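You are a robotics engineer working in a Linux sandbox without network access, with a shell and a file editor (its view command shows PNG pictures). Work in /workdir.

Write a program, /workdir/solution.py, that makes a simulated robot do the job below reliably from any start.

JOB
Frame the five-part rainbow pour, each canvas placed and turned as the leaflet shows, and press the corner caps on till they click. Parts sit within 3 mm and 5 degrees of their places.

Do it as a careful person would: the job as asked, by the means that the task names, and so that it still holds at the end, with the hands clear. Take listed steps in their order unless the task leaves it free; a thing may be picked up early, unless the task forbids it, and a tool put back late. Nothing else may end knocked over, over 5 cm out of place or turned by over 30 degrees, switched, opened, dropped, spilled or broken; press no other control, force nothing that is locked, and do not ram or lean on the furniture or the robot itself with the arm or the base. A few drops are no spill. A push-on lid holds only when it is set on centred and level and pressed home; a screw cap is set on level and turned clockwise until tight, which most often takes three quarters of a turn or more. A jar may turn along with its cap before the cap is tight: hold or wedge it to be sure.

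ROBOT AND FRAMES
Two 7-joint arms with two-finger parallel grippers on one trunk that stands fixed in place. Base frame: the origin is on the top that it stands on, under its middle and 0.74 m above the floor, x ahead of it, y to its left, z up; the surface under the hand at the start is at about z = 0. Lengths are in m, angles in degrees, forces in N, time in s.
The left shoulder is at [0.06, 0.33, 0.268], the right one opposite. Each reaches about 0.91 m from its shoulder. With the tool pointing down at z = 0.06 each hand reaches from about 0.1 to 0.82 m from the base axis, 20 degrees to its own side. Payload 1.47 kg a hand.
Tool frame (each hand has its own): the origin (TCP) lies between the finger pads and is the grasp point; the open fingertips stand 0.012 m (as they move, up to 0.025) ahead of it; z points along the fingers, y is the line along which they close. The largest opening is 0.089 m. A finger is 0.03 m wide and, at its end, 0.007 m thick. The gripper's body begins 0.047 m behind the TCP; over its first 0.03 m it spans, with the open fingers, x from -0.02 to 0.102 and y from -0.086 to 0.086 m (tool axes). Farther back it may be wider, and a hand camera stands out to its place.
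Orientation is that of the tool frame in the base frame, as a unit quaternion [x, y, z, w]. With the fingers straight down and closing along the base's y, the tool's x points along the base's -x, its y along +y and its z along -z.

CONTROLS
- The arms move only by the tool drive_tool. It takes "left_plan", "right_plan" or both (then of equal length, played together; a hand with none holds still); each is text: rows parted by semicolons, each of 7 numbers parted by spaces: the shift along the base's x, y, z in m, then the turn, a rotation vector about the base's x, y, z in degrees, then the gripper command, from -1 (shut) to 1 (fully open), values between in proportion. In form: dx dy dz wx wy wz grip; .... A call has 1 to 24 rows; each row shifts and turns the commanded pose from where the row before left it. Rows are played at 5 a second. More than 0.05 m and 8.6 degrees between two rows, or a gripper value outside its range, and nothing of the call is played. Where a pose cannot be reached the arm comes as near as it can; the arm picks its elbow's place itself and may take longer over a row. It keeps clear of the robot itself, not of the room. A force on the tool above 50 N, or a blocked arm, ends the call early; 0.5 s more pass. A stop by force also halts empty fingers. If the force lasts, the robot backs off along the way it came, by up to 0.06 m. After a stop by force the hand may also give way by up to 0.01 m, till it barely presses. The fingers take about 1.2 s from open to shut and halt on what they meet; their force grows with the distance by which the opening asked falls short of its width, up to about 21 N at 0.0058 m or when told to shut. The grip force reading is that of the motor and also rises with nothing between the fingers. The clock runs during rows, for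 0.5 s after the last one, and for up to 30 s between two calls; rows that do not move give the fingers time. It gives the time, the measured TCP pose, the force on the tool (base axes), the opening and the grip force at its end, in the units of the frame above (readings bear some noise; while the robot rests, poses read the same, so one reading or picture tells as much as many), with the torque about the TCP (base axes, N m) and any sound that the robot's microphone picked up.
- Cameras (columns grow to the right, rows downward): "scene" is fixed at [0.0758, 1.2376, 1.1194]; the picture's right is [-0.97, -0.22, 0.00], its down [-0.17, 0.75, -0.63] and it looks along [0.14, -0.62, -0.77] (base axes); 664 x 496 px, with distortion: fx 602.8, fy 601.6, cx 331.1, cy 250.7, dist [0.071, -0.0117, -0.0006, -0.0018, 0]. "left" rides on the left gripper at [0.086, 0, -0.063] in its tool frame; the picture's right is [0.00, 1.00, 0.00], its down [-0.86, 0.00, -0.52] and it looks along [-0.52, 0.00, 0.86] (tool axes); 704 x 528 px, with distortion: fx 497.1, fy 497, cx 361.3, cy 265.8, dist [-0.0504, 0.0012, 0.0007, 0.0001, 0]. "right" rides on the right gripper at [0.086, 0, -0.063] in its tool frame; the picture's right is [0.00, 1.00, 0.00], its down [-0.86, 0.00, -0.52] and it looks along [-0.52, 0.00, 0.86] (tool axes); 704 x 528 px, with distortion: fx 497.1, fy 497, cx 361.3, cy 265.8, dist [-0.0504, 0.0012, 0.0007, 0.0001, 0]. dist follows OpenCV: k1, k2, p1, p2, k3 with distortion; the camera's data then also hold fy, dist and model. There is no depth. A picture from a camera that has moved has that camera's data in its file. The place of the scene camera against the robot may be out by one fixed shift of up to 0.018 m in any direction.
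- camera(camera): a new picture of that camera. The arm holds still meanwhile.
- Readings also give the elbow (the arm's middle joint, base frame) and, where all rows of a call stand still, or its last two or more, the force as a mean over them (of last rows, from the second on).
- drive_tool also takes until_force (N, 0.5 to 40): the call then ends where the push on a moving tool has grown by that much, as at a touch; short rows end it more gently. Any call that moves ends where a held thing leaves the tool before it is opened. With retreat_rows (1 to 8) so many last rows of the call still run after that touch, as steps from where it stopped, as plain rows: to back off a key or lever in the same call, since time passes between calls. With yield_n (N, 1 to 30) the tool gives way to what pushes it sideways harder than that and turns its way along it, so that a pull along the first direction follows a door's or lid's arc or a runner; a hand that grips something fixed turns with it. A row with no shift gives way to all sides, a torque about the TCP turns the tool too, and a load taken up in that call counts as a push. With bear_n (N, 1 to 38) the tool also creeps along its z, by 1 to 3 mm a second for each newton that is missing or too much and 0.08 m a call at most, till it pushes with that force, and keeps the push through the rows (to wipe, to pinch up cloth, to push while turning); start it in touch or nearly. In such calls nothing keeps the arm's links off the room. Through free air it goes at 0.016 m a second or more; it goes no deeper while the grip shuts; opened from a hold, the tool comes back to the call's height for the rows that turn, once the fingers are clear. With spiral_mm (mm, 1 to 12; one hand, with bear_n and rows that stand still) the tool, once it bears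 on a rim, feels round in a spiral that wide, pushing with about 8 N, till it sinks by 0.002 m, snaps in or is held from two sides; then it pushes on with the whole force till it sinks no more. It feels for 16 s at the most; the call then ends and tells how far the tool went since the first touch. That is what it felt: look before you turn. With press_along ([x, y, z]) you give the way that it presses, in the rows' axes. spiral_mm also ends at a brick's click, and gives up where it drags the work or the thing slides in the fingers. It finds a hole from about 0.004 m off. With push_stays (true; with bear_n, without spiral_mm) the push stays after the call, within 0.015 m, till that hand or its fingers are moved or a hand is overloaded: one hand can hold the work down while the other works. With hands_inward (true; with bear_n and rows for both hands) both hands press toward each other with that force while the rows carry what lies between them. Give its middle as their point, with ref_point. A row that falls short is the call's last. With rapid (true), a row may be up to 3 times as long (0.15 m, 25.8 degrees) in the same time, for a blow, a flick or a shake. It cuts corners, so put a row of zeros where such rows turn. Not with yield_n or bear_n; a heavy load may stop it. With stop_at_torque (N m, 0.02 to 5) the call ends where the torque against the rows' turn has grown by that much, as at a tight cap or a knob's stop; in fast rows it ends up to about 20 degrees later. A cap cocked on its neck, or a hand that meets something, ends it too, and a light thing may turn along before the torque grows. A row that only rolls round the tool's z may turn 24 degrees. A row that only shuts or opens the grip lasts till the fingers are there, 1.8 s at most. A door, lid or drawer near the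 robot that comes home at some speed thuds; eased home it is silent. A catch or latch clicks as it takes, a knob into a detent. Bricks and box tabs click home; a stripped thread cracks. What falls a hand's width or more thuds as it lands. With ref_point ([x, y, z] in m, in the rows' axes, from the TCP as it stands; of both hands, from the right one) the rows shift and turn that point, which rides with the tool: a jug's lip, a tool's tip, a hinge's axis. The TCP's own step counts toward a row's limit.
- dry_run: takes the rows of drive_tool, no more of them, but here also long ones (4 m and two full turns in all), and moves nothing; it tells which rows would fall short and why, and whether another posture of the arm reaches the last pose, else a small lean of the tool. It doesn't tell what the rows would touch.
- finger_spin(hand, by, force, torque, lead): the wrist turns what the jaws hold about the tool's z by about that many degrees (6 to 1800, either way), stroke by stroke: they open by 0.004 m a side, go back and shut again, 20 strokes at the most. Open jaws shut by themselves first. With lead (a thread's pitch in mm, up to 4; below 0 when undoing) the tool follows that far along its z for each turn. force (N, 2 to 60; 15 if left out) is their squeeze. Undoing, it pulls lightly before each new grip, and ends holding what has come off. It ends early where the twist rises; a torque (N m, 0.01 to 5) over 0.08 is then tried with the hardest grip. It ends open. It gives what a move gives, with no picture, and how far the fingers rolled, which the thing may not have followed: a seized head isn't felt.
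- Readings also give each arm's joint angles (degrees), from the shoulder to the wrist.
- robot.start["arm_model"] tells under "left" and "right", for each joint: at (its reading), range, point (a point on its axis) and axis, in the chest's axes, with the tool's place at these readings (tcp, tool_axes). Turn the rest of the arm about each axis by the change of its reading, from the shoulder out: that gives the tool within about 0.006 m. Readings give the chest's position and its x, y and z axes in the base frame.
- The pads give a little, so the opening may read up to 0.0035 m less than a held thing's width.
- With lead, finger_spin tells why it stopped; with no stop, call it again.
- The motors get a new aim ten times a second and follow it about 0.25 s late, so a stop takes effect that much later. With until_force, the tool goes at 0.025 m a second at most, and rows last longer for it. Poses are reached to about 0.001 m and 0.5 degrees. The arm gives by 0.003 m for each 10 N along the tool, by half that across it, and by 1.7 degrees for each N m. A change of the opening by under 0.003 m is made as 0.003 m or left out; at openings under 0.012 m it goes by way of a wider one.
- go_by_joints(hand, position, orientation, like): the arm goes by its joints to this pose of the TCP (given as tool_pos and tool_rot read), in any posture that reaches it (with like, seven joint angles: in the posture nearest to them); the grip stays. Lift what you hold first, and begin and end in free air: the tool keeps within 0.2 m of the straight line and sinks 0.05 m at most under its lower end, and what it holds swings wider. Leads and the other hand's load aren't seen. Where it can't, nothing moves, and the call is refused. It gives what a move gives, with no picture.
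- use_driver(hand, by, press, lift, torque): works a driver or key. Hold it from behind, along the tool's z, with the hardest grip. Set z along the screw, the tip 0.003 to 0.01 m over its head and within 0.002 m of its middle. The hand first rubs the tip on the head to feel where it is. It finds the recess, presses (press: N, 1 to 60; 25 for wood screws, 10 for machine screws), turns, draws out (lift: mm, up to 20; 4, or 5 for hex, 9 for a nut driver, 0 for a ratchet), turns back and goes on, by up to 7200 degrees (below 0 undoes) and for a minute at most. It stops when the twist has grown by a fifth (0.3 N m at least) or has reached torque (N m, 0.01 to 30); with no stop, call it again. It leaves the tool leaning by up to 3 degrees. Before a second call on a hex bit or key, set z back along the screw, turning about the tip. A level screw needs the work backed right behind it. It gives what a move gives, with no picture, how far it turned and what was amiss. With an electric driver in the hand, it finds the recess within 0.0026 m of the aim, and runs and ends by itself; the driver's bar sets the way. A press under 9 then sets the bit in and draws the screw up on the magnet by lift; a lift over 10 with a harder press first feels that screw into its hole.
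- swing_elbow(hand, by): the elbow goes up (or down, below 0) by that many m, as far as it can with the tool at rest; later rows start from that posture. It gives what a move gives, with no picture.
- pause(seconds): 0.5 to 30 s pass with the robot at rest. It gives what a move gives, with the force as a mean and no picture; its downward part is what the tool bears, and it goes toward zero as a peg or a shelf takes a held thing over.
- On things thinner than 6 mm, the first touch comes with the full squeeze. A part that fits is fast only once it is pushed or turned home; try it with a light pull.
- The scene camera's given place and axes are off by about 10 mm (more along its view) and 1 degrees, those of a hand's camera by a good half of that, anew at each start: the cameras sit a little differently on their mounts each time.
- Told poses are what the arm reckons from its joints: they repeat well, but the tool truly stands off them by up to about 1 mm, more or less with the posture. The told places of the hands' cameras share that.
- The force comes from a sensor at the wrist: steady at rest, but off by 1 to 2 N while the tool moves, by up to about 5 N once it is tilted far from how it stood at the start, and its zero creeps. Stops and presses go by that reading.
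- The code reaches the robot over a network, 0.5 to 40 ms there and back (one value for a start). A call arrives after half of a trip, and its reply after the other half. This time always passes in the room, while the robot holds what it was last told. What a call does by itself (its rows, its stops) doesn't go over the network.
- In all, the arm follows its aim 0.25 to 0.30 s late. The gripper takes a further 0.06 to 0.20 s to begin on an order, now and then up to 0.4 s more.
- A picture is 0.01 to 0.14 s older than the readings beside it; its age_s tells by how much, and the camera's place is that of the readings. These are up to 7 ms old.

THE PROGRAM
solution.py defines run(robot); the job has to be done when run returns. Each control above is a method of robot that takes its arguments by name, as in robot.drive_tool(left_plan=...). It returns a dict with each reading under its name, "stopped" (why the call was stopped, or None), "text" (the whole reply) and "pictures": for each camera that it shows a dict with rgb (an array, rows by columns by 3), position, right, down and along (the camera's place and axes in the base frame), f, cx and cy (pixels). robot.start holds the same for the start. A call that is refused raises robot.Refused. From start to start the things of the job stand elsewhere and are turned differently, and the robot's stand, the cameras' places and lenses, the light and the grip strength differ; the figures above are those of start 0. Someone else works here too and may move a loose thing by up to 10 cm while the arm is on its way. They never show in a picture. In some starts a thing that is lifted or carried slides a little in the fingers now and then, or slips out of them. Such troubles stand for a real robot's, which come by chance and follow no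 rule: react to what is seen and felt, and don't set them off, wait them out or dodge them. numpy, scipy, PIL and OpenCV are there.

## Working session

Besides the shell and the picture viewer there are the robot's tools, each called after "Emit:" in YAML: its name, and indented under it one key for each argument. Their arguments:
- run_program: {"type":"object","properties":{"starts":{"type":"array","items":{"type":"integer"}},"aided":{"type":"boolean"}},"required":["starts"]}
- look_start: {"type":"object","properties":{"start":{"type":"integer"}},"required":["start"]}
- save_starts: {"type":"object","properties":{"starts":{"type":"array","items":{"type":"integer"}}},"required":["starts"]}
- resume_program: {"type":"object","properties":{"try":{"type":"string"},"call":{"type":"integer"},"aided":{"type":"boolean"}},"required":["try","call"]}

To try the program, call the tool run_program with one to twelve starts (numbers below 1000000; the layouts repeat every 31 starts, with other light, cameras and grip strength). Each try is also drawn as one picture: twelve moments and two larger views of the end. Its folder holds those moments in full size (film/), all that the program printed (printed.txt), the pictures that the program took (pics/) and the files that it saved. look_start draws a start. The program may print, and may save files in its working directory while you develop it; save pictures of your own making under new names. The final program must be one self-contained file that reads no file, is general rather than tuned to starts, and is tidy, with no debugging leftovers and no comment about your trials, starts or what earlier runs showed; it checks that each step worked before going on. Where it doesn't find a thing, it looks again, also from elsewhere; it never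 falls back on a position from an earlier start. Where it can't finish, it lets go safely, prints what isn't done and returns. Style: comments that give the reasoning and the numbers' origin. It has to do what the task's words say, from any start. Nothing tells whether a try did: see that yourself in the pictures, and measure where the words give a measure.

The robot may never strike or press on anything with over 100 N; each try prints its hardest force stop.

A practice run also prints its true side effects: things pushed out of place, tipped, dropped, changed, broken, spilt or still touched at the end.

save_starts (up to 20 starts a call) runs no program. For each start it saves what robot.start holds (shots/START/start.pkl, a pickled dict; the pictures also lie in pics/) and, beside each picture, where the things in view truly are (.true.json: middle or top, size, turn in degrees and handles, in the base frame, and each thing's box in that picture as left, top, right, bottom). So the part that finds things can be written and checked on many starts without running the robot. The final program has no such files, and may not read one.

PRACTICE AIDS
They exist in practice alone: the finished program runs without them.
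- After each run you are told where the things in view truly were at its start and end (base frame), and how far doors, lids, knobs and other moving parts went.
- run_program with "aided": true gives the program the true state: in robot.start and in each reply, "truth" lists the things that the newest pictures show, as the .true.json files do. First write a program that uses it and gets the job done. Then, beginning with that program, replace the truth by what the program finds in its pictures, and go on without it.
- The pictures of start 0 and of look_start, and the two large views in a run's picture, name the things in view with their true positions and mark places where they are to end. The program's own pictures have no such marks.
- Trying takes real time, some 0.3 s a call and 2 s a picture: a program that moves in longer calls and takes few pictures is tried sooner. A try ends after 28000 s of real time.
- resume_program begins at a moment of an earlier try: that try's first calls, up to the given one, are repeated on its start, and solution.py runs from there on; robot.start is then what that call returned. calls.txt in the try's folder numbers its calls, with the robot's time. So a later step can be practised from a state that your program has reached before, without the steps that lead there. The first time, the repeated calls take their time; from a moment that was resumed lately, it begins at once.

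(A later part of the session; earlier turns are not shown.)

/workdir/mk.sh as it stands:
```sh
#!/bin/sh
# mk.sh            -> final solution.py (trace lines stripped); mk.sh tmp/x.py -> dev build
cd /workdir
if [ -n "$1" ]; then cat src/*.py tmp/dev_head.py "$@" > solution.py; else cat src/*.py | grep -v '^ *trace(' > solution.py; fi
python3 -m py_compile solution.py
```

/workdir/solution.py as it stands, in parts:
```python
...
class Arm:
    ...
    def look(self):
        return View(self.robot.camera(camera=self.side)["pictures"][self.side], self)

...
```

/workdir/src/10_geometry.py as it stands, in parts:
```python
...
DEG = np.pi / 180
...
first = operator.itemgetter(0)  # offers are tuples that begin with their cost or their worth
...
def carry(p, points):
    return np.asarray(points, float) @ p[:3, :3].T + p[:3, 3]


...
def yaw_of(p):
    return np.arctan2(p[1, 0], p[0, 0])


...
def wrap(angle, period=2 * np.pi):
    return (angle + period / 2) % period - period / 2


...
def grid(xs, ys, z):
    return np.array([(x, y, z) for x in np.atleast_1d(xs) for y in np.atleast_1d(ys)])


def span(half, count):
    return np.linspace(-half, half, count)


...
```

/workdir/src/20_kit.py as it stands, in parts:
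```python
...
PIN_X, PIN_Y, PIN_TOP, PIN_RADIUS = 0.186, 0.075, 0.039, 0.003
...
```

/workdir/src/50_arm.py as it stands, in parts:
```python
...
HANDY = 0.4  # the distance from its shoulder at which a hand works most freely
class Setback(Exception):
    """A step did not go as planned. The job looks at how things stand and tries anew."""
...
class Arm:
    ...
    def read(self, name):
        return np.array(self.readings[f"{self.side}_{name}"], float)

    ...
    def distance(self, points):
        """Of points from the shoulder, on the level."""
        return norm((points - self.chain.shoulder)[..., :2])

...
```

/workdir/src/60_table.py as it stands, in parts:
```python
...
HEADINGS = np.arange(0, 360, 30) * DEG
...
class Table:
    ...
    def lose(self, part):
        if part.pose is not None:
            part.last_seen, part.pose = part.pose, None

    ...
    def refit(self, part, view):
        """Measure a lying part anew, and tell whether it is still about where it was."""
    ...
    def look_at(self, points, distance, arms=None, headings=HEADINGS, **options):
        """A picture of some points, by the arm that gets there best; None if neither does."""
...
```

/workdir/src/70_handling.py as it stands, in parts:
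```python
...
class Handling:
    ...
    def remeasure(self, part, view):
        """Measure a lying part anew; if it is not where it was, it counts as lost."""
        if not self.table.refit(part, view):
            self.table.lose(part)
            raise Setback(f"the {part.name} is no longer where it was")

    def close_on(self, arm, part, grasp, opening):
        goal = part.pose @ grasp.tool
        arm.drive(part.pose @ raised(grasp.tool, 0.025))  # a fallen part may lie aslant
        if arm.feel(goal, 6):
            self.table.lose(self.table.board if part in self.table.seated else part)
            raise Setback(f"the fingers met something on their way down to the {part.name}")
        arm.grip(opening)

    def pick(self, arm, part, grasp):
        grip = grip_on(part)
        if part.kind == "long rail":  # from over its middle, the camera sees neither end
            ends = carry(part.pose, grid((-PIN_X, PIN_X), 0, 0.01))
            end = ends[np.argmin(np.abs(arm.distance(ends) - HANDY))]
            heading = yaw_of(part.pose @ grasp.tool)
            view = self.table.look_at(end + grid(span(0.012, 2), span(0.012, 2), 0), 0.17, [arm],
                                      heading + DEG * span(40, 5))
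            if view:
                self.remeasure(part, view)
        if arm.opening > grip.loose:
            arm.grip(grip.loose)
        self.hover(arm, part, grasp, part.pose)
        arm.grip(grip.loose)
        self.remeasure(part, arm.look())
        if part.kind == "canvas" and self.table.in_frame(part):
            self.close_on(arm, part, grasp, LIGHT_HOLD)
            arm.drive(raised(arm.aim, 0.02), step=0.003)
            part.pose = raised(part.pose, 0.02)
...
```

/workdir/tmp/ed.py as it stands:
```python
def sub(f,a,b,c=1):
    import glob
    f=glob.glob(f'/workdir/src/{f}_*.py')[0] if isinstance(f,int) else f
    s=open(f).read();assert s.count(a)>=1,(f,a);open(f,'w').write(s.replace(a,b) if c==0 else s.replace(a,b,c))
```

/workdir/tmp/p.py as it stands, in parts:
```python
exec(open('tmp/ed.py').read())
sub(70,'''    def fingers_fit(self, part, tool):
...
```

View /workdir/tmp/a.png

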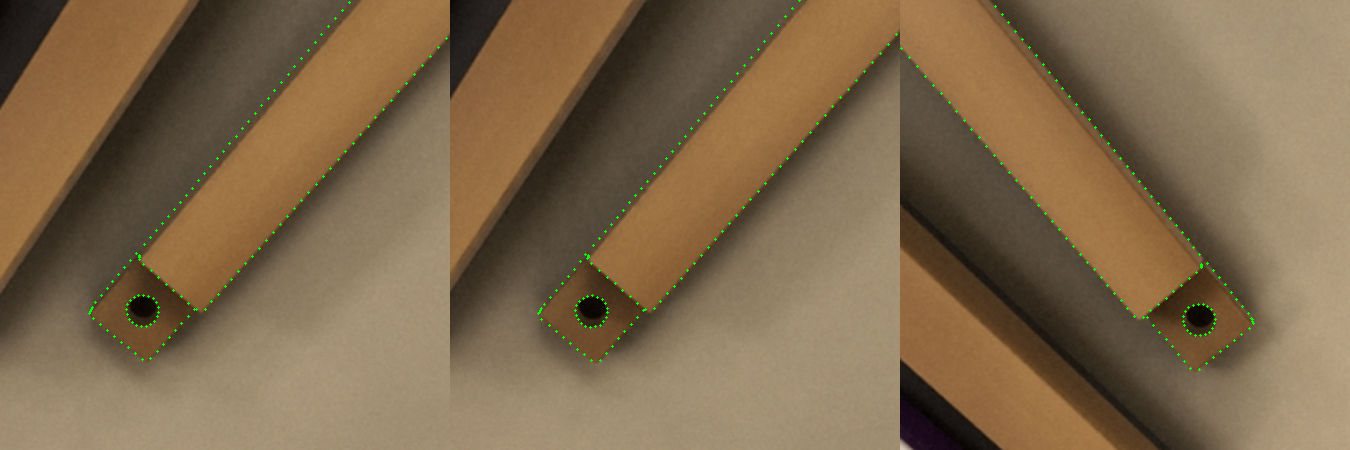

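```bash
cd /workdir && cp -r src tmp/src_067 && python3 - <<'E'
exec(open('tmp/ed.py').read())
sub(70,'''    def close_on(self, arm, part, grasp, opening):
''','''    def measure_end(self, arm, rail, heading):
        """From over a long rail's middle the camera sees neither end, so it looks at one first.

        An edge in a neighbour's shadow hardly shows. In doubt it looks from another side, and then
        at the other end.
        """
        ends = carry(rail.pose, grid((-PIN_X, PIN_X), 0, 0.01))
        handy, other = ends[np.argsort(np.abs(arm.distance(ends) - HANDY))]
        headings, doubted = heading + DEG * span(40, 5), False
        for end in (handy, handy, other):
            view = self.table.look_at(end + grid(span(0.012, 2), span(0.012, 2), 0), 0.17, [arm],
                                      headings)
            if view and self.table.refit(rail, view):
                return
            if view:
                doubted = True
                headings = HEADINGS[np.abs(wrap(HEADINGS - yaw_of(view.tool))) > 60 * DEG]
        if doubted:
            self.table.lose(rail)
            raise Setback(f"the {rail.name} is no longer where it was")

    def close_on(self, arm, part, grasp, opening):
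''')
sub(70,'''        if part.kind == "long rail":  # from over its middle, the camera sees neither end
            ends = carry(part.pose, grid((-PIN_X, PIN_X), 0, 0.01))
            end = ends[np.argmin(np.abs(arm.distance(ends) - HANDY))]
            heading = yaw_of(part.pose @ grasp.tool)
            view = self.table.look_at(end + grid(span(0.012, 2), span(0.012, 2), 0), 0.17, [arm],
                                      heading + DEG * span(40, 5))
            if view:
                self.remeasure(part, view)
''','''        if part.kind == "long rail":
            self.measure_end(arm, part, yaw_of(part.pose @ grasp.tool))
''')
E
grep -n 'remeasure' src/*.py; cat src/50_arm.py
```

```text
src/70_handling.py:163:    def remeasure(self, part, view):
src/70_handling.py:206:        self.remeasure(part, arm.look())


# ---------------------------------------------------------------- moving an arm

# Postures of rest: folded up on the arm's outer side; and turned on round to the back, which
# takes its shoulder out of the way as well.
ASIDE, AWAY = (85, -44, 0, 163, 0, 61, 0), (154, -22, 0, 158, 0, 50, 90)
HANDY = 0.4  # the distance from its shoulder at which a hand works most freely


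class Setback(Exception):
    """A step did not go as planned. The job looks at how things stand and tries anew."""


class Knock(Exception):
    """An arm ran into something. No other way is tried till the room has been looked at anew."""


class Arm:
    """One arm with its gripper and camera."""

    def __init__(self, robot, side, room, readings):
        self.robot, self.side, self.room, self.readings = robot, side, room, readings
        self.chain = Chain(side)
        self.other = None
        self.mount, self.calibrated = MOUNT, False
        self.aim, self.opening = self.pose, self.width  # as last commanded
        self.part, self.hold = None, None  # what it holds, and its pose in the tool's frame
        self.clicks = 0  # heard during this arm's moves
        self.refused = []  # postures that the robot would not take

    def read(self, name):
        return np.array(self.readings[f"{self.side}_{name}"], float)

    @property
    def pose(self):
        return pose(self.read("tool_pos"), Rotation.from_quat(self.read("tool_rot")).as_matrix())

    @property
    def posture(self):
        return self.read("joint angles") * DEG * self.chain.signs

    @property
    def width(self):
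        return float(np.clip(self.read("grip_width"), 0, OPEN))

    @property
    def holds(self):
        """Whether the fingers press on something; open in the air, they read 0.2 N at most."""
        return self.width > 0.005 and self.read("grip_force") > 0.5

    def distance(self, points):
        """Of points from the shoulder, on the level."""
        return norm((points - self.chain.shoulder)[..., :2])

    def balls(self):
        return self.chain.balls(self.posture, self.width)

    def planner(self, opening=None, shape=None, hold=None, other_rests=None):
        """A planner for things as they are, or as they will be with another opening and load,
        or with the other arm in a posture of rest."""
        if shape is None and self.part:
            shape, hold = self.part.shape, self.hold
        load = () if shape is None else carry(hold, shape.rim(0.025, 0))
        other = (self.other.balls() if other_rests is None
                 else self.other.chain.balls(self.other.rest(other_rests), OPEN))
        return Planner(self.chain, self.room, other, self.width if opening is None else opening,
                       load, self.refused)

    def rest(self, where):
        return DEG * np.array([where[0] * self.chain.outward, *where[1:]])

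    def call(self, control, **arguments):
        reply = getattr(self.robot, control)(**arguments)
        self.readings.update(reply)
        self.clicks += any(word in str(reply.get("heard")) for word in ("snap", "click"))
        stop = reply["stopped"] or ""
        if stop:
            self.aim = self.pose
        if control == "go_by_joints" and ("passed its limit" in stop or "blocked" in stop):
            raise Knock(f"{self.side} arm: {stop}")
        return stop

    def reach(self, goal, move):
        """Make a move and check where it ended. Tells whether an expected touch ended it."""
        for _ in range(6):
            stop = move()
            if "left the tool" not in stop or not self.holds:  # a light hold can read as lost
                break
        if "as much as was asked" in stop:
            return True
        shift, turn = between(self.pose, goal)
        give = 1.2 * MM * norm(self.read("force"))  # stretched out, the arm yields 1 mm a newton
        if not stop and (norm(shift) > 4 * MM + give or norm(turn) > 4 * DEG):
            self.aim, stop = self.pose, "it fell short of its aim"
            self.refused.append(self.posture)
        if stop:
            raise Setback(f"{self.side} arm: {stop}")
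        self.aim = goal
        return False

    def travel(self, posture, tool=None, shunned=None):
        """Go to a posture on a free path. The other arm makes way first if it is in that path."""
        other = self.other
        for rest in (None,) if other.part else (ASIDE, AWAY):
            planner = self.planner(other_rests=rest)
            if rest == ASIDE and any(planner.passes_other([q, q]) for q in (self.posture, posture)):
                continue
            path = planner.path(self.posture, posture)
            if path:
                break
        resting = rest is None or np.abs(other.posture - other.rest(rest)).max() < 8 * DEG
        if path and not resting and self.planner().passes_other(path):
            other.follow(other.planner().path(other.posture, other.rest(rest)) or [])
            path = self.planner().path(self.posture, posture)
        try:
            if path is None:
                raise Setback(f"the {self.side} arm has no free path")
            self.follow(self.planner().skirt(path, shunned) if shunned else path, tool)
        except Setback as setback:
            if "left the tool" not in str(setback):
                self.refused.append(posture)
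            raise

    def follow(self, path, tool=None):
        for a, b in zip(path, path[1:]):
            self.leg(a, b, tool if b is path[-1] else None)

    def leg(self, a, b, tool=None):
        """Run the joints straight from a to b.

        The move is halved till the tool bulges by under 45 mm, which go_by_joints takes as it is;
        with a load, also till it is short and so stays slow. Where that call finds it too tight,
        rows do it bit by bit; they have a guard of their own.
        """
        goal = self.chain.tool(b) if tool is None else tool
        ends = self.chain.links(np.array([a, (a + b) / 2, b]))[-1][0]
        bulge = norm((ends[1] - (ends[0] + ends[2]) / 2) * (0.3, 0.3, 1))
        if bulge < 0.045 and not (self.part and norm(ends[2] - ends[0]) > 0.15):
            try:
                return self.reach(goal, functools.partial(
                    self.call, "go_by_joints", hand=self.side, position=goal[:3, 3].tolist(),
                    orientation=Rotation.from_matrix(goal[:3, :3]).as_quat().tolist(),
                    like=(b * self.chain.signs / DEG).tolist()))
            except self.robot.Refused:
                if np.abs(self.posture - a).max() > 25 * DEG:
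                    raise Setback(f"the {self.side} arm has strayed from its path") from None
                if np.abs(b - a).max() < 12 * DEG:
                    return self.drive(goal)
        self.leg(a, (a + b) / 2)
        return self.leg((a + b) / 2, b, tool)

    def play(self, goals=(), step=1, still=0, **options):
        """Rows of about `step` (a call takes 24) that lead from pose to pose, then still ones."""
        rows = []
        for start, goal in zip([self.aim, *goals], goals):
            shift, turn = between(start, goal)
            count = int(np.clip(np.ceil(max(norm(shift) / step, norm(turn) / (8 * DEG))), 1, 11))
            rows += [np.append(shift, turn / DEG) / count] * count
        grip = np.clip(2 * self.opening / OPEN - 1, -1, 1)
        plan = "; ".join(" ".join(f"{v:.6f}" for v in (*row, grip))
                         for row in rows + [np.zeros(6)] * still)
        return self.call("drive_tool", **{f"{self.side}_plan": plan}, **options)

    def drive(self, *goals, step=0.02, **options):
        return self.reach(goals[-1], lambda: self.play(goals, step, **options))

    def withdraw(self):
        """Straight up past the neighbouring parts, and on to where the hand came down from."""
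        self.drive(raised(self.aim, 0.025), over(self.aim))

    def weigh(self, *goals, step=0.004):
        """Move, stand still, and return the steady force and torque."""
        self.drive(*goals, step=step, still=2)
        return np.append(self.read("force"), self.read("wrist_torque"))

    def line_up(self, goal):
        """Weigh at a pose that is met as closely as the arm can: its aim goes in steps of 1 mm."""
        for _ in range(3):
            load = self.weigh(goal)
            miss = self.pose[:3, 3] - goal[:3, 3]
            if np.abs(miss).max() < 0.6 * MM:
                break
            self.aim = pose(miss - np.clip(miss, -0.3 * MM, 0.3 * MM)) @ goal
        return load

    def feel(self, goal, force):
        """Move straight toward a pose, and tell whether a touch ended the move first."""
        return self.drive(goal, step=0.005, until_force=force)

    def grip(self, opening):
        if abs(opening - self.opening) > 0.1 * MM:
            self.opening = opening
            for _ in range(4):  # a first light touch that comes and goes ends the call early
                if not self.play(still=1):
                    break

    def look(self):
        return View(self.robot.camera(camera=self.side)["pictures"][self.side], self)

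    def viewpoint(self, points, distance, headings, tilts=(31, 15, 0, 48, -14)):
        """Cost, posture and pose of the best place to see the points from, or None.

        A heading is the way from the TCP to its camera. The tool is tilted about the line along
        which it closes; at 31 degrees the camera looks straight down.
        """
        planner, middle, offers = self.planner(OPEN, other_rests=ASIDE), np.mean(points, 0), []
        for heading, tilt, far in itertools.product(headings, tilts, (1, 0.8, 1.25)):
            camera = pose(turn=rot(2, heading + np.pi) @ rot(1, tilt * DEG) @ FINGERS_DOWN) @ MOUNT
            # The aim lies a little above the picture's middle, away from the fingers.
            camera[:3, 3] = middle - far * distance * camera[:3, :3] @ (0, -0.12, 1)
            x, y, z = carry(inv(camera), points).T
            framed = (np.abs(x) < np.where(y > 0.1 * z, 0.26, 0.64) * z) & (np.abs(y) < 0.48 * z)
            rays = np.linspace(points, camera[:3, 3], 24)[1:]
            blocked = (self.room.gaps(rays, unknown=False).min(0) < 0.004) | (
                norm(rays[..., None, :] - planner.other) < RADII + 0.015).any((0, 2)) | (
                norm(rays - self.chain.shoulder) < 0.08).any(0)
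            missed = np.mean(~framed | blocked)
            if missed < 0.7:
                offers.append((10 * missed + 2 * (missed > 0) + (abs(tilt - 28) / 35) ** 2
                               + 2 * abs(far - 1), camera @ inv(MOUNT)))
        best = None
        for cost, tool in sorted(offers, key=first):
            if best and cost > best[0]:
                break
            posture = planner.posture(tool, CARRY_HEIGHT + 0.01, ROOMY + 0.01)
            if posture is not None and strain(posture) < 2:  # no picture is worth a flipped wrist
                cost += 0.6 * strain(posture) + 0.15 * np.abs(posture - self.posture).max()
                if best is None or cost < best[0]:
                    best = cost, posture, tool
        return best
```

```bash
cd /workdir && python3 - <<'E'
exec(open('tmp/ed.py').read())
sub(70,'''    def remeasure(self, part, view):
        """Measure a lying part anew; if it is not where it was, it counts as lost."""
        if not self.table.refit(part, view):
            self.table.lose(part)
            raise Setback(f"the {part.name} is no longer where it was")
''','''    def moved(self, part):
        """The setback of a lying part that is not seen where it was. It has to be found anew."""
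        self.table.lose(part)
        return Setback(f"the {part.name} is no longer where it was")
''')
sub(70,'''        if doubted:
            self.table.lose(rail)
            raise Setback(f"the {rail.name} is no longer where it was")
''','''        if doubted:
            raise self.moved(rail)
''')
sub(70,'''        self.remeasure(part, arm.look())
''','''        if not self.table.refit(part, arm.look()):
            raise self.moved(part)
''')
E
./mk.sh && grep -n '.\{101,\}' solution.py; diff solution.py tmp/solution_067.py; cp solution.py tmp/solution_069.py
```

```text
1825,1848c1825,1829
<     def moved(self, part):
<         """The setback of a lying part that is not seen where it was. It has to be found anew."""
<         self.table.lose(part)
<         return Setback(f"the {part.name} is no longer where it was")
< 
<     def measure_end(self, arm, rail, heading):
<         """From over a long rail's middle the camera sees neither end, so it looks at one first.
< 
<         An edge in a neighbour's shadow hardly shows. In doubt it looks from another side, and then
<         at the other end.
<         """
<         ends = carry(rail.pose, grid((-PIN_X, PIN_X), 0, 0.01))
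<         handy, other = ends[np.argsort(np.abs(arm.distance(ends) - HANDY))]
<         headings, doubted = heading + DEG * span(40, 5), False
<         for end in (handy, handy, other):
<             view = self.table.look_at(end + grid(span(0.012, 2), span(0.012, 2), 0), 0.17, [arm],
<                                       headings)
<             if view and self.table.refit(rail, view):
<                 return
<             if view:
<                 doubted = True
<                 headings = HEADINGS[np.abs(wrap(HEADINGS - yaw_of(view.tool))) > 60 * DEG]
<         if doubted:
<             raise self.moved(rail)
---
>     def remeasure(self, part, view):
>         """Measure a lying part anew; if it is not where it was, it counts as lost."""
>         if not self.table.refit(part, view):
>             self.table.lose(part)
>             raise Setback(f"the {part.name} is no longer where it was")
1860,1861c1841,1848
<         if part.kind == "long rail":
<             self.measure_end(arm, part, yaw_of(part.pose @ grasp.tool))
---
>         if part.kind == "long rail":  # from over its middle, the camera sees neither end
>             ends = carry(part.pose, grid((-PIN_X, PIN_X), 0, 0.01))
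>             end = ends[np.argmin(np.abs(arm.distance(ends) - HANDY))]
>             heading = yaw_of(part.pose @ grasp.tool)
>             view = self.table.look_at(end + grid(span(0.012, 2), span(0.012, 2), 0), 0.17, [arm],
>                                       heading + DEG * span(40, 5))
>             if view:
>                 self.remeasure(part, view)
1866,1867c1853
<         if not self.table.refit(part, arm.look()):
<             raise self.moved(part)
---
>         self.remeasure(part, arm.look())
```

Emit:
run_program:
  starts: [104,116,117,118,119,120,121,122,123,124,125,126]

```text
start 104: the program ran to its end; ended at 368 s after 241 calls; force stops 0; side effects: fr long is still touched; picture: runs/069_start104/film.png
truly, at the start (base frame, m): frame backboard middle [0.235, 0.231, 0.02], turned -85.0 degrees; yellow mini canvas middle [0.348, 0.725, 0.008], turned -78.0 degrees; green mini canvas middle [0.406, -0.024, 0.008], turned -164.0 degrees; blue mini canvas middle [0.351, 0.609, 0.008], turned 108.0 degrees; purple mini canvas middle [0.543, 0.568, 0.008], turned -45.0 degrees; long frame rail middle [0.368, 0.242, 0.01], turned -89.0 degrees; short frame rail middle [0.163, 0.563, 0.01], turned -4.0 degrees; long frame rail middle [0.437, 0.309, 0.01], turned -86.0 degrees; short frame rail middle [0.286, -0.26, 0.01], turned -136.0 degrees; corner cap middle [0.08, 0.02, 0.008], turned 118.0 degrees; corner cap middle [0.498, -0.051, 0.008], turned 179.0 degrees; corner cap middle [0.474, 0.031, 0.008], turned 10.0 degrees; frame leaflet middle [0.614, 0.224, 0.133], turned -93.0 degrees; masking tape middle [0.67, -0.31, 0.013], turned -70.0 degrees
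truly, at the end (base frame, m): frame backboard middle [0.242, 0.212, 0.02], turned -85.0 degrees; red mini canvas middle [0.229, 0.347, 0.019], turned -85.0 degrees; yellow mini canvas middle [0.235, 0.28, 0.019], turned -85.0 degrees; green mini canvas middle [0.242, 0.212, 0.019], turned -85.0 degrees; blue mini canvas middle [0.248, 0.145, 0.019], turned -85.0 degrees; purple mini canvas middle [0.254, 0.077, 0.019], turned -85.0 degrees; long frame rail middle [0.168, 0.205, 0.085], turned -84.0 degrees; short frame rail middle [0.163, 0.563, 0.01], turned -4.0 degrees; long frame rail middle [0.317, 0.219, 0.021], turned -85.0 degrees; short frame rail middle [0.286, -0.26, 0.01], turned -136.0 degrees; corner cap middle [0.08, 0.02, 0.008], turned 118.0 degrees; corner cap middle [0.474, 0.031, 0.008], turned 10.0 degrees; frame leaflet middle [0.614, 0.224, 0.133], turned -93.0 degrees
Setback: the board is no longer where it was
Setback: there is no free place for the long rail
Setback: there is no free place for the long rail
Setback: there is no free place for the long rail
Setback: there is no free place for the long rail
Setback: there is no free place for the long rail
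Setback: there is no free place for the long rail
Setback: there is no free place for the long rail
Setback: there is no free place for the long rail
Setback: there is no free place for the long rail
Setback: there is no free place for the long rail
Setback: there is no free place for the long rail
Setback: there is no free place for the long rail
Setback: there is no free place for the long rail
Setback: there is no free place for the long rail
Setback: there is no free place for the long rail
Setback: there is no free place for the long rail
Setback: there is no free place for the long rail
Setback: there is no free place for the long rail
Setback: there is no free place for the long rail
Setback: there is no free place for the long rail
Setback: there is no free place for the long rail
Setback: there is no free place for the long rail
Setback: there is no free place for the long rail
Setback: there is no free place for the long rail
While clearing the hands: the left arm has strayed from its path
While clearing the hands: there is no free place for the long rail
Not done: long rail (not set in), long rail (not inspected), short rail (not set in), short rail (not set in), cap (not set in), cap (not set in), cap (not set in), cap (not set in)

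start 116: the program ran to its end; ended at 851 s after 602 calls; force stops 0; side effects: none; picture: runs/069_start116/film.png
truly, at the start (base frame, m): frame backboard middle [0.28, 0.169, 0.02], turned -94.0 degrees; red mini canvas middle [0.238, -0.337, 0.008], turned 16.0 degrees; yellow mini canvas middle [0.512, 0.635, 0.008], turned -14.0 degrees; green mini canvas middle [0.48, -0.079, 0.008], turned -98.0 degrees; blue mini canvas middle [0.355, 0.593, 0.008], turned 141.0 degrees; purple mini canvas middle [0.506, 0.482, 0.008], turned -151.0 degrees; long frame rail middle [0.428, 0.194, 0.01], turned -90.0 degrees; short frame rail middle [0.552, 0.268, 0.01], turned 84.0 degrees; long frame rail middle [0.472, 0.185, 0.01], turned -92.0 degrees; short frame rail middle [0.27, -0.1, 0.01], turned -21.0 degrees; corner cap middle [0.299, -0.222, 0.008], turned -152.0 degrees; corner cap middle [0.462, -0.324, 0.008], turned -148.0 degrees; corner cap middle [0.125, -0.174, 0.008], turned -163.0 degrees; corner cap middle [0.401, -0.137, 0.008], turned 62.0 degrees; frame leaflet middle [0.702, 0.237, 0.133], turned -93.0 degrees; masking tape middle [0.72, -0.36, 0.013], turned -70.0 degrees
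truly, at the end (base frame, m): frame backboard middle [0.28, 0.169, 0.02], turned -94.0 degrees; red mini canvas middle [0.29, 0.304, 0.019], turned -94.0 degrees; yellow mini canvas middle [0.285, 0.237, 0.019], turned -93.0 degrees; green mini canvas middle [0.281, 0.169, 0.019], turned -94.0 degrees; blue mini canvas middle [0.277, 0.102, 0.019], turned -94.0 degrees; purple mini canvas middle [0.271, 0.034, 0.019], turned -94.0 degrees; long frame rail middle [0.205, 0.174, 0.021], turned -94.0 degrees; short frame rail middle [0.293, 0.354, 0.021], turned 176.0 degrees; long frame rail middle [0.356, 0.164, 0.021], turned -94.0 degrees; short frame rail middle [0.268, -0.016, 0.021], turned 176.0 degrees; corner cap middle [0.194, -0.012, 0.039], turned -134.0 degrees; corner cap middle [0.343, -0.022, 0.039], turned 26.0 degrees; corner cap middle [0.218, 0.359, 0.039], turned -173.0 degrees; corner cap middle [0.367, 0.35, 0.039], turned -28.0 degrees
Setback: left arm: stopped (left hand): the held thing left the tool; the commanded pose is now the measured one
Setback: the fingers met something on their way down to the purple canvas
Setback: the fingers met something on their way down to the purple canvas
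Setback: the fingers met something on their way down to the purple canvas
Setback: the fingers met something on their way down to the purple canvas
Setback: the fingers met something on their way down to the purple canvas
Setback: the fingers met something on their way down to the purple canvas
Setback: the fingers met something on their way down to the purple canvas
Setback: the fingers met something on their way down to the green canvas
The frame is finished.

start 117: the program ran to its end; ended at 777 s after 521 calls; force stops 0; side effects: none; picture: runs/069_start117/film.png
truly, at the start (base frame, m): frame backboard middle [0.18, 0.17, 0.02], turned -4.0 degrees; yellow mini canvas middle [0.182, 0.376, 0.008], turned -48.0 degrees; green mini canvas middle [0.304, -0.277, 0.008], turned -100.0 degrees; blue mini canvas middle [0.393, 0.495, 0.008], turned -86.0 degrees; purple mini canvas middle [0.4, 0.353, 0.008], turned 120.0 degrees; long frame rail middle [0.425, 0.082, 0.01], turned -89.0 degrees; short frame rail middle [0.179, 0.553, 0.01], turned -54.0 degrees; long frame rail middle [0.518, 0.199, 0.01], turned -90.0 degrees; short frame rail middle [0.478, -0.207, 0.01], turned -15.0 degrees; corner cap middle [0.475, -0.365, 0.008], turned -140.0 degrees; corner cap middle [0.481, -0.124, 0.008], turned 68.0 degrees; corner cap middle [0.416, -0.326, 0.008], turned -6.0 degrees; frame leaflet middle [0.697, 0.117, 0.133], turned -88.0 degrees; masking tape middle [0.72, -0.46, 0.013], turned -70.0 degrees
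truly, at the end (base frame, m): frame backboard middle [0.318, 0.095, 0.02], turned -4.0 degrees; red mini canvas middle [0.182, 0.104, 0.019], turned -4.0 degrees; yellow mini canvas middle [0.25, 0.1, 0.019], turned -4.0 degrees; green mini canvas middle [0.318, 0.094, 0.019], turned -4.0 degrees; blue mini canvas middle [0.385, 0.091, 0.019], turned -4.0 degrees; purple mini canvas middle [0.452, 0.086, 0.019], turned -4.0 degrees; long frame rail middle [0.323, 0.17, 0.021], turned -4.0 degrees; short frame rail middle [0.131, 0.108, 0.021], turned 86.0 degrees; long frame rail middle [0.313, 0.02, 0.021], turned -4.0 degrees; short frame rail middle [0.503, 0.082, 0.021], turned -94.0 degrees; corner cap middle [0.508, 0.157, 0.039], turned -97.0 degrees; corner cap middle [0.127, 0.033, 0.039], turned -69.0 degrees; corner cap middle [0.498, 0.007, 0.039], turned -48.0 degrees; corner cap middle [0.137, 0.183, 0.039], turned -23.0 degrees
The frame is finished.

start 118: the program ran to its end; ended at 651 s after 461 calls; force stops 0; side effects: none; picture: runs/069_start118/film.png
truly, at the start (base frame, m): frame backboard middle [0.255, 0.2, 0.02], turned -90.0 degrees; red mini canvas middle [0.151, -0.067, 0.008], turned -152.0 degrees; yellow mini canvas middle [0.289, 0.534, 0.008], turned -91.0 degrees; green mini canvas middle [0.279, -0.188, 0.008], turned -62.0 degrees; blue mini canvas middle [0.064, 0.571, 0.008], turned 163.0 degrees; purple mini canvas middle [0.51, 0.517, 0.008], turned 162.0 degrees; long frame rail middle [0.388, 0.231, 0.01], turned -87.0 degrees; short frame rail middle [0.123, 0.456, 0.01], turned 21.0 degrees; long frame rail middle [0.437, 0.211, 0.01], turned -91.0 degrees; short frame rail middle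 [0.071, 0.134, 0.01], turned 136.0 degrees; corner cap middle [0.397, -0.235, 0.008], turned 38.0 degrees; corner cap middle [0.486, -0.024, 0.008], turned -147.0 degrees; corner cap middle [0.482, 0.156, 0.008], turned 152.0 degrees; frame leaflet middle [0.646, 0.125, 0.133], turned -92.0 degrees
truly, at the end (base frame, m): frame backboard middle [0.28, 0.218, 0.02], turned -90.0 degrees; red mini canvas middle [0.28, 0.354, 0.019], turned -90.0 degrees; yellow mini canvas middle [0.28, 0.286, 0.019], turned -90.0 degrees; green mini canvas middle [0.281, 0.218, 0.019], turned -90.0 degrees; blue mini canvas middle [0.281, 0.15, 0.019], turned -90.0 degrees; purple mini canvas middle [0.281, 0.082, 0.019], turned -90.0 degrees; long frame rail middle [0.356, 0.218, 0.021], turned 90.0 degrees; short frame rail middle [0.279, 0.404, 0.021], turned 0.0 degrees; long frame rail middle [0.205, 0.218, 0.021], turned -90.0 degrees; short frame rail middle [0.28, 0.032, 0.021], turned 180.0 degrees; corner cap middle [0.205, 0.404, 0.039], turned 3.0 degrees; corner cap middle [0.356, 0.032, 0.039], turned -109.0 degrees; corner cap middle [0.206, 0.032, 0.039], turned 92.0 degrees; corner cap middle [0.355, 0.404, 0.039], turned 131.0 degrees
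The frame is finished.

start 119: the program ran to its end; ended at 694 s after 478 calls; force stops 0; side effects: none; picture: runs/069_start119/film.png
truly, at the start (base frame, m): frame backboard middle [0.27, 0.257, 0.02], turned -90.0 degrees; red mini canvas middle [0.199, -0.218, 0.008], turned -55.0 degrees; yellow mini canvas middle [0.402, 0.597, 0.008], turned 97.0 degrees; green mini canvas middle [0.473, 0.007, 0.008], turned 64.0 degrees; blue mini canvas middle [0.368, 0.758, 0.008], turned -155.0 degrees; purple mini canvas middle [0.203, 0.605, 0.008], turned 178.0 degrees; long frame rail middle [0.398, 0.279, 0.01], turned -95.0 degrees; short frame rail middle [0.162, 0.511, 0.01], turned -7.0 degrees; long frame rail middle [0.466, 0.302, 0.01], turned 90.0 degrees; short frame rail middle [0.076, -0.143, 0.01], turned 80.0 degrees; corner cap middle [0.23, -0.105, 0.008], turned 128.0 degrees; corner cap middle [0.524, -0.122, 0.008], turned 142.0 degrees; corner cap middle [0.482, -0.084, 0.008], turned 7.0 degrees; frame leaflet middle [0.628, 0.382, 0.133], turned -81.0 degrees; masking tape middle [0.67, -0.31, 0.013], turned -70.0 degrees
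truly, at the end (base frame, m): frame backboard middle [0.27, 0.257, 0.02], turned -90.0 degrees; red mini canvas middle [0.271, 0.393, 0.019], turned -90.0 degrees; yellow mini canvas middle [0.27, 0.325, 0.019], turned -90.0 degrees; green mini canvas middle [0.27, 0.257, 0.019], turned -90.0 degrees; blue mini canvas middle [0.27, 0.189, 0.019], turned -90.0 degrees; purple mini canvas middle [0.27, 0.121, 0.019], turned -90.0 degrees; long frame rail middle [0.346, 0.257, 0.021], turned 90.0 degrees; short frame rail middle [0.27, 0.071, 0.021], turned 0.0 degrees; long frame rail middle [0.194, 0.258, 0.021], turned 90.0 degrees; short frame rail middle [0.27, 0.444, 0.021], turned 180.0 degrees; corner cap middle [0.196, 0.444, 0.039], turned 81.0 degrees; corner cap middle [0.346, 0.443, 0.039], turned 126.0 degrees; corner cap middle [0.194, 0.072, 0.039], turned 142.0 degrees; corner cap middle [0.344, 0.071, 0.039], turned -41.0 degrees
Setback: the right arm cannot get at the cap
Setback: the right arm cannot get at the cap
The frame is finished.

start 120: the program ran to its end; ended at 622 s after 454 calls; force stops 0; side effects: none; picture: runs/069_start120/film.png
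truly, at the start (base frame, m): frame backboard middle [0.265, 0.238, 0.02], turned -90.0 degrees; red mini canvas middle [0.196, -0.105, 0.008], turned 97.0 degrees; yellow mini canvas middle [0.346, 0.688, 0.008], turned 116.0 degrees; green mini canvas middle [0.187, -0.254, 0.008], turned -37.0 degrees; blue mini canvas middle [0.485, 0.583, 0.008], turned -139.0 degrees; purple mini canvas middle [0.285, 0.503, 0.008], turned -97.0 degrees; long frame rail middle [0.385, 0.217, 0.01], turned -88.0 degrees; long frame rail middle [0.438, 0.247, 0.01], turned -86.0 degrees; short frame rail middle [0.239, 0.008, 0.01], turned -5.0 degrees; corner cap middle [0.078, 0.174, 0.008], turned -170.0 degrees; corner cap middle [0.425, -0.058, 0.008], turned 66.0 degrees; corner cap middle [0.371, -0.246, 0.008], turned 123.0 degrees; corner cap middle [0.416, -0.131, 0.008], turned -105.0 degrees; frame leaflet middle [0.6, 0.244, 0.133], turned -96.0 degrees
truly, at the end (base frame, m): frame backboard middle [0.264, 0.236, 0.02], turned -90.0 degrees; red mini canvas middle [0.263, 0.372, 0.019], turned -90.0 degrees; yellow mini canvas middle [0.263, 0.305, 0.019], turned -90.0 degrees; green mini canvas middle [0.265, 0.236, 0.019], turned -90.0 degrees; blue mini canvas middle [0.265, 0.168, 0.019], turned -90.0 degrees; purple mini canvas middle [0.265, 0.1, 0.019], turned -90.0 degrees; long frame rail middle [0.34, 0.237, 0.021], turned 90.0 degrees; short frame rail middle [0.264, 0.423, 0.021], turned 0.0 degrees; long frame rail middle [0.189, 0.235, 0.021], turned 90.0 degrees; short frame rail middle [0.266, 0.05, 0.021], turned 0.0 degrees; corner cap middle [0.188, 0.422, 0.039], turned -70.0 degrees; corner cap middle [0.338, 0.423, 0.039], turned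 -96.0 degrees; corner cap middle [0.341, 0.051, 0.039], turned 120.0 degrees; corner cap middle [0.191, 0.05, 0.039], turned -53.0 degrees
The frame is finished.

start 121: the program ran to its end; ended at 604 s after 428 calls; force stops 0; side effects: none; picture: runs/069_start121/film.png
truly, at the start (base frame, m): frame backboard middle [0.287, 0.21, 0.02], turned -105.0 degrees; red mini canvas middle [0.316, -0.16, 0.008], turned 161.0 degrees; yellow mini canvas middle [0.377, 0.563, 0.008], turned 177.0 degrees; green mini canvas middle [0.491, -0.168, 0.008], turned -61.0 degrees; blue mini canvas middle [0.2, 0.568, 0.008], turned 41.0 degrees; purple mini canvas middle [0.581, 0.485, 0.008], turned -19.0 degrees; long frame rail middle [0.464, 0.142, 0.01], turned -92.0 degrees; short frame rail middle [0.252, 0.448, 0.01], turned -2.0 degrees; long frame rail middle [0.516, 0.117, 0.01], turned -92.0 degrees; short frame rail middle [0.276, -0.049, 0.01], turned 11.0 degrees; corner cap middle [0.247, -0.19, 0.008], turned -90.0 degrees; corner cap middle [0.135, -0.075, 0.008], turned -59.0 degrees; corner cap middle [0.399, -0.088, 0.008], turned -41.0 degrees; corner cap middle [0.087, -0.142, 0.008], turned -131.0 degrees; frame leaflet middle [0.699, 0.197, 0.133], turned -88.0 degrees; masking tape middle [0.72, -0.36, 0.013], turned -70.0 degrees
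truly, at the end (base frame, m): frame backboard middle [0.288, 0.211, 0.02], turned -105.0 degrees; red mini canvas middle [0.322, 0.342, 0.019], turned -105.0 degrees; yellow mini canvas middle [0.305, 0.277, 0.019], turned -105.0 degrees; green mini canvas middle [0.287, 0.211, 0.019], turned -105.0 degrees; blue mini canvas middle [0.271, 0.145, 0.019], turned -105.0 degrees; purple mini canvas middle [0.255, 0.079, 0.019], turned -105.0 degrees; long frame rail middle [0.361, 0.192, 0.021], turned 75.0 degrees; short frame rail middle [0.335, 0.391, 0.021], turned -15.0 degrees; long frame rail middle [0.215, 0.23, 0.021], turned 75.0 degrees; short frame rail middle [0.242, 0.031, 0.021], turned -15.0 degrees; corner cap middle [0.408, 0.372, 0.039], turned -168.0 degrees; corner cap middle [0.169, 0.05, 0.039], turned 138.0 degrees; corner cap middle [0.314, 0.012, 0.039], turned 157.0 degrees; corner cap middle [0.262, 0.41, 0.039], turned -133.0 degrees
The frame is finished.

start 122: the program ran to its end; ended at 701 s after 495 calls; force stops 0; side effects: none; picture: runs/069_start122/film.png
truly, at the start (base frame, m): frame backboard middle [0.25, 0.01, 0.02], turned 116.0 degrees; red mini canvas middle [0.591, -0.394, 0.008], turned -50.0 degrees; yellow mini canvas middle [0.21, 0.318, 0.008], turned 13.0 degrees; green mini canvas middle [0.431, -0.431, 0.008], turned -112.0 degrees; blue mini canvas middle [0.304, 0.447, 0.008], turned 121.0 degrees; purple mini canvas middle [0.512, 0.386, 0.008], turned -157.0 degrees; long frame rail middle [0.552, 0.007, 0.01], turned 91.0 degrees; short frame rail middle [0.405, 0.269, 0.01], turned 6.0 degrees; long frame rail middle [0.484, 0.013, 0.01], turned -97.0 degrees; short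 frame rail middle [0.276, -0.33, 0.01], turned 11.0 degrees; corner cap middle [0.21, -0.398, 0.008], turned 73.0 degrees; corner cap middle [0.142, -0.232, 0.008], turned -170.0 degrees; corner cap middle [0.3, -0.261, 0.008], turned -16.0 degrees; corner cap middle [0.479, -0.247, 0.008], turned -162.0 degrees; frame leaflet middle [0.701, -0.07, 0.133], turned -86.0 degrees
truly, at the end (base frame, m): frame backboard middle [0.25, 0.01, 0.02], turned 116.0 degrees; red mini canvas middle [0.19, 0.132, 0.019], turned -64.0 degrees; yellow mini canvas middle [0.22, 0.071, 0.019], turned -64.0 degrees; green mini canvas middle [0.25, 0.01, 0.019], turned -64.0 degrees; blue mini canvas middle [0.28, -0.051, 0.019], turned -64.0 degrees; purple mini canvas middle [0.31, -0.111, 0.019], turned -64.0 degrees; long frame rail middle [0.182, -0.023, 0.021], turned 116.0 degrees; short frame rail middle [0.332, -0.156, 0.021], turned -154.0 degrees; long frame rail middle [0.317, 0.044, 0.021], turned -64.0 degrees; short frame rail middle [0.167, 0.177, 0.021], turned -154.0 degrees; corner cap middle [0.1, 0.144, 0.039], turned 129.0 degrees; corner cap middle [0.234, 0.21, 0.039], turned 100.0 degrees; corner cap middle [0.265, -0.19, 0.039], turned -62.0 degrees; corner cap middle [0.399, -0.123, 0.039], turned 48.0 degrees
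Setback: the fingers did not close on the yellow canvas
The frame is finished.

start 123: the program ran to its end; ended at 710 s after 518 calls; force stops 0; side effects: none; picture: runs/069_start123/film.png
truly, at the start (base frame, m): frame backboard middle [0.258, 0.291, 0.02], turned -93.0 degrees; red mini canvas middle [0.28, -0.037, 0.008], turned -109.0 degrees; yellow mini canvas middle [0.162, 0.608, 0.008], turned -62.0 degrees; green mini canvas middle [0.125, 0.002, 0.008], turned 149.0 degrees; blue mini canvas middle [0.294, 0.726, 0.008], turned -73.0 degrees; purple mini canvas middle [0.445, 0.595, 0.008], turned -97.0 degrees; long frame rail middle [0.385, 0.253, 0.01], turned -92.0 degrees; short frame rail middle [0.17, 0.524, 0.01], turned -1.0 degrees; long frame rail middle [0.446, 0.35, 0.01], turned 94.0 degrees; short frame rail middle [0.267, -0.301, 0.01], turned -171.0 degrees; corner cap middle [0.321, -0.145, 0.008], turned -127.0 degrees; corner cap middle [0.224, 0.051, 0.008], turned 22.0 degrees; corner cap middle [0.51, -0.137, 0.008], turned 15.0 degrees; corner cap middle [0.194, -0.143, 0.008], turned 168.0 degrees; frame leaflet middle [0.625, 0.342, 0.133], turned -92.0 degrees
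truly, at the end (base frame, m): frame backboard middle [0.267, 0.272, 0.02], turned -93.0 degrees; red mini canvas middle [0.275, 0.407, 0.019], turned -94.0 degrees; yellow mini canvas middle [0.271, 0.339, 0.019], turned -93.0 degrees; green mini canvas middle [0.268, 0.271, 0.019], turned -93.0 degrees; blue mini canvas middle [0.263, 0.204, 0.019], turned -93.0 degrees; purple mini canvas middle [0.261, 0.136, 0.019], turned -93.0 degrees; long frame rail middle [0.192, 0.275, 0.021], turned 87.0 degrees; short frame rail middle [0.257, 0.086, 0.021], turned -3.0 degrees; long frame rail middle [0.343, 0.267, 0.021], turned 87.0 degrees; short frame rail middle [0.277, 0.458, 0.021], turned 177.0 degrees; corner cap middle [0.182, 0.09, 0.039], turned 105.0 degrees; corner cap middle [0.352, 0.453, 0.039], turned -19.0 degrees; corner cap middle [0.332, 0.082, 0.039], turned -119.0 degrees; corner cap middle [0.202, 0.461, 0.039], turned -69.0 degrees
Setback: the red canvas is no longer where it was
Setback: the blue canvas does not lie in the fingers as it should
The frame is finished.

start 124: the program ran to its end; ended at 594 s after 445 calls; force stops 0; side effects: none; picture: runs/069_start124/film.png
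truly, at the start (base frame, m): frame backboard middle [0.314, 0.348, 0.02], turned -92.0 degrees; red mini canvas middle [0.384, -0.228, 0.008], turned -111.0 degrees; yellow mini canvas middle [0.277, 0.617, 0.008], turned -114.0 degrees; green mini canvas middle [0.53, -0.106, 0.008], turned 5.0 degrees; blue mini canvas middle [0.19, 0.76, 0.008], turned -28.0 degrees; purple mini canvas middle [0.477, 0.656, 0.008], turned 180.0 degrees; long frame rail middle [0.466, 0.331, 0.01], turned -91.0 degrees; short frame rail middle [0.137, 0.478, 0.01], turned 103.0 degrees; long frame rail middle [0.504, 0.395, 0.01], turned -90.0 degrees; short frame rail middle [0.207, 0.024, 0.01], turned -10.0 degrees; corner cap middle [0.316, -0.135, 0.008], turned -27.0 degrees; corner cap middle [0.372, 0.093, 0.008], turned -117.0 degrees; corner cap middle [0.262, 0.076, 0.008], turned -180.0 degrees; corner cap middle [0.452, 0.022, 0.008], turned -63.0 degrees; frame leaflet middle [0.675, 0.353, 0.133], turned -95.0 degrees
truly, at the end (base frame, m): frame backboard middle [0.314, 0.347, 0.02], turned -92.0 degrees; red mini canvas middle [0.319, 0.482, 0.019], turned -92.0 degrees; yellow mini canvas middle [0.317, 0.415, 0.019], turned -92.0 degrees; green mini canvas middle [0.314, 0.347, 0.019], turned -92.0 degrees; blue mini canvas middle [0.311, 0.279, 0.019], turned -92.0 degrees; purple mini canvas middle [0.31, 0.211, 0.019], turned -92.0 degrees; long frame rail middle [0.39, 0.344, 0.021], turned 88.0 degrees; short frame rail middle [0.308, 0.16, 0.021], turned 178.0 degrees; long frame rail middle [0.238, 0.349, 0.021], turned -92.0 degrees; short frame rail middle [0.32, 0.532, 0.021], turned 178.0 degrees; corner cap middle [0.232, 0.164, 0.039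], turned -174.0 degrees; corner cap middle [0.382, 0.158, 0.039], turned -54.0 degrees; corner cap middle [0.246, 0.535, 0.039], turned -74.0 degrees; corner cap middle [0.396, 0.53, 0.039], turned -146.0 degrees
The frame is finished.

start 125: the program ran to its end; ended at 784 s after 554 calls; force stops 0; side effects: none; picture: runs/069_start125/film.png
truly, at the start (base frame, m): frame backboard middle [0.272, 0.272, 0.02], turned -93.0 degrees; red mini canvas middle [0.276, -0.004, 0.008], turned 144.0 degrees; yellow mini canvas middle [0.186, 0.608, 0.008], turned 106.0 degrees; green mini canvas middle [0.393, -0.112, 0.008], turned -85.0 degrees; blue mini canvas middle [0.192, 0.73, 0.008], turned -167.0 degrees; purple mini canvas middle [0.405, 0.63, 0.008], turned -2.0 degrees; long frame rail middle [0.434, 0.355, 0.01], turned -88.0 degrees; short frame rail middle [0.289, 0.506, 0.01], turned 7.0 degrees; long frame rail middle [0.482, 0.187, 0.01], turned -91.0 degrees; short frame rail middle [0.101, -0.006, 0.01], turned -72.0 degrees; corner cap middle [0.428, -0.039, 0.008], turned -7.0 degrees; corner cap middle [0.613, -0.04, 0.008], turned -35.0 degrees; corner cap middle [0.568, -0.065, 0.008], turned 10.0 degrees; frame leaflet middle [0.696, 0.316, 0.133], turned -86.0 degrees; masking tape middle [0.72, -0.31, 0.013], turned -70.0 degrees
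truly, at the end (base frame, m): frame backboard middle [0.282, 0.253, 0.02], turned -93.0 degrees; red mini canvas middle [0.289, 0.388, 0.019], turned -93.0 degrees; yellow mini canvas middle [0.285, 0.32, 0.019], turned -93.0 degrees; green mini canvas middle [0.282, 0.252, 0.019], turned -93.0 degrees; blue mini canvas middle [0.278, 0.185, 0.019], turned -93.0 degrees; purple mini canvas middle [0.274, 0.117, 0.019], turned -93.0 degrees; long frame rail middle [0.357, 0.248, 0.021], turned 87.0 degrees; short frame rail middle [0.27, 0.066, 0.021], turned 177.0 degrees; long frame rail middle [0.206, 0.256, 0.021], turned -93.0 degrees; short frame rail middle [0.292, 0.438, 0.021], turned -3.0 degrees; corner cap middle [0.346, 0.062, 0.039], turned -132.0 degrees; corner cap middle [0.368, 0.434, 0.039], turned -60.0 degrees; corner cap middle [0.218, 0.443, 0.039], turned -38.0 degrees; corner cap middle [0.196, 0.071, 0.039], turned -42.0 degrees
Setback: left arm: stopped (left hand): the held thing left the tool; the commanded pose is now the measured one
The frame is finished.

start 126: the program ran to its end; ended at 709 s after 504 calls; force stops 0; side effects: none; picture: runs/069_start126/film.png
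truly, at the start (base frame, m): frame backboard middle [0.316, 0.088, 0.02], turned -93.0 degrees; red mini canvas middle [0.459, -0.406, 0.008], turned -90.0 degrees; yellow mini canvas middle [0.353, 0.397, 0.008], turned -36.0 degrees; green mini canvas middle [0.288, -0.259, 0.008], turned 41.0 degrees; blue mini canvas middle [0.425, 0.53, 0.008], turned -94.0 degrees; purple mini canvas middle [0.503, 0.387, 0.008], turned -58.0 degrees; long frame rail middle [0.435, 0.1, 0.01], turned -90.0 degrees; long frame rail middle [0.526, 0.067, 0.01], turned -90.0 degrees; short frame rail middle [0.144, 0.035, 0.01], turned 49.0 degrees; corner cap middle [0.368, -0.184, 0.008], turned 107.0 degrees; corner cap middle [0.616, -0.218, 0.008], turned 159.0 degrees; corner cap middle [0.035, -0.116, 0.008], turned -90.0 degrees; corner cap middle [0.516, -0.208, 0.008], turned 79.0 degrees; frame leaflet middle [0.697, 0.119, 0.133], turned -89.0 degrees
truly, at the end (base frame, m): frame backboard middle [0.315, 0.088, 0.02], turned -92.0 degrees; red mini canvas middle [0.321, 0.224, 0.019], turned -92.0 degrees; yellow mini canvas middle [0.319, 0.156, 0.019], turned -93.0 degrees; green mini canvas middle [0.316, 0.088, 0.019], turned -92.0 degrees; blue mini canvas middle [0.312, 0.02, 0.019], turned -92.0 degrees; purple mini canvas middle [0.31, -0.049, 0.019], turned -93.0 degrees; long frame rail middle [0.391, 0.085, 0.021], turned 88.0 degrees; short frame rail middle [0.307, -0.098, 0.021], turned -2.0 degrees; long frame rail middle [0.24, 0.091, 0.021], turned -92.0 degrees; short frame rail middle [0.323, 0.274, 0.021], turned -3.0 degrees; corner cap middle [0.232, -0.095, 0.039], turned 7.0 degrees; corner cap middle [0.398, 0.27, 0.039], turned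 116.0 degrees; corner cap middle [0.249, 0.277, 0.039], turned -62.0 degrees; corner cap middle [0.382, -0.101, 0.039], turned -44.0 degrees
Setback: the blue canvas does not lie in the fingers as it should
Setback: the blue canvas is no longer where it was
The frame is finished.
```

```bash
cd /workdir; tail -12 runs/069_start104/calls.txt | cut -c1-200; ls runs/069_start104/pics | tail -8
```

```text
223 320.3 s drive_tool
224 321.5 s drive_tool
225 323.6 s drive_tool
226 326.2 s go_by_joints
227 328.0 s go_by_joints
228 329.1 s go_by_joints
229 329.1 s camera
230 360.8 s go_by_joints
231 362.8 s go_by_joints
232 363.8 s go_by_joints
233 365.0 s drive_tool
234 367.5 s drive_tool
249_left.json
249_left.png
254_right.json
254_right.png
258_right.json
258_right.png
266_right.json
266_right.png
```

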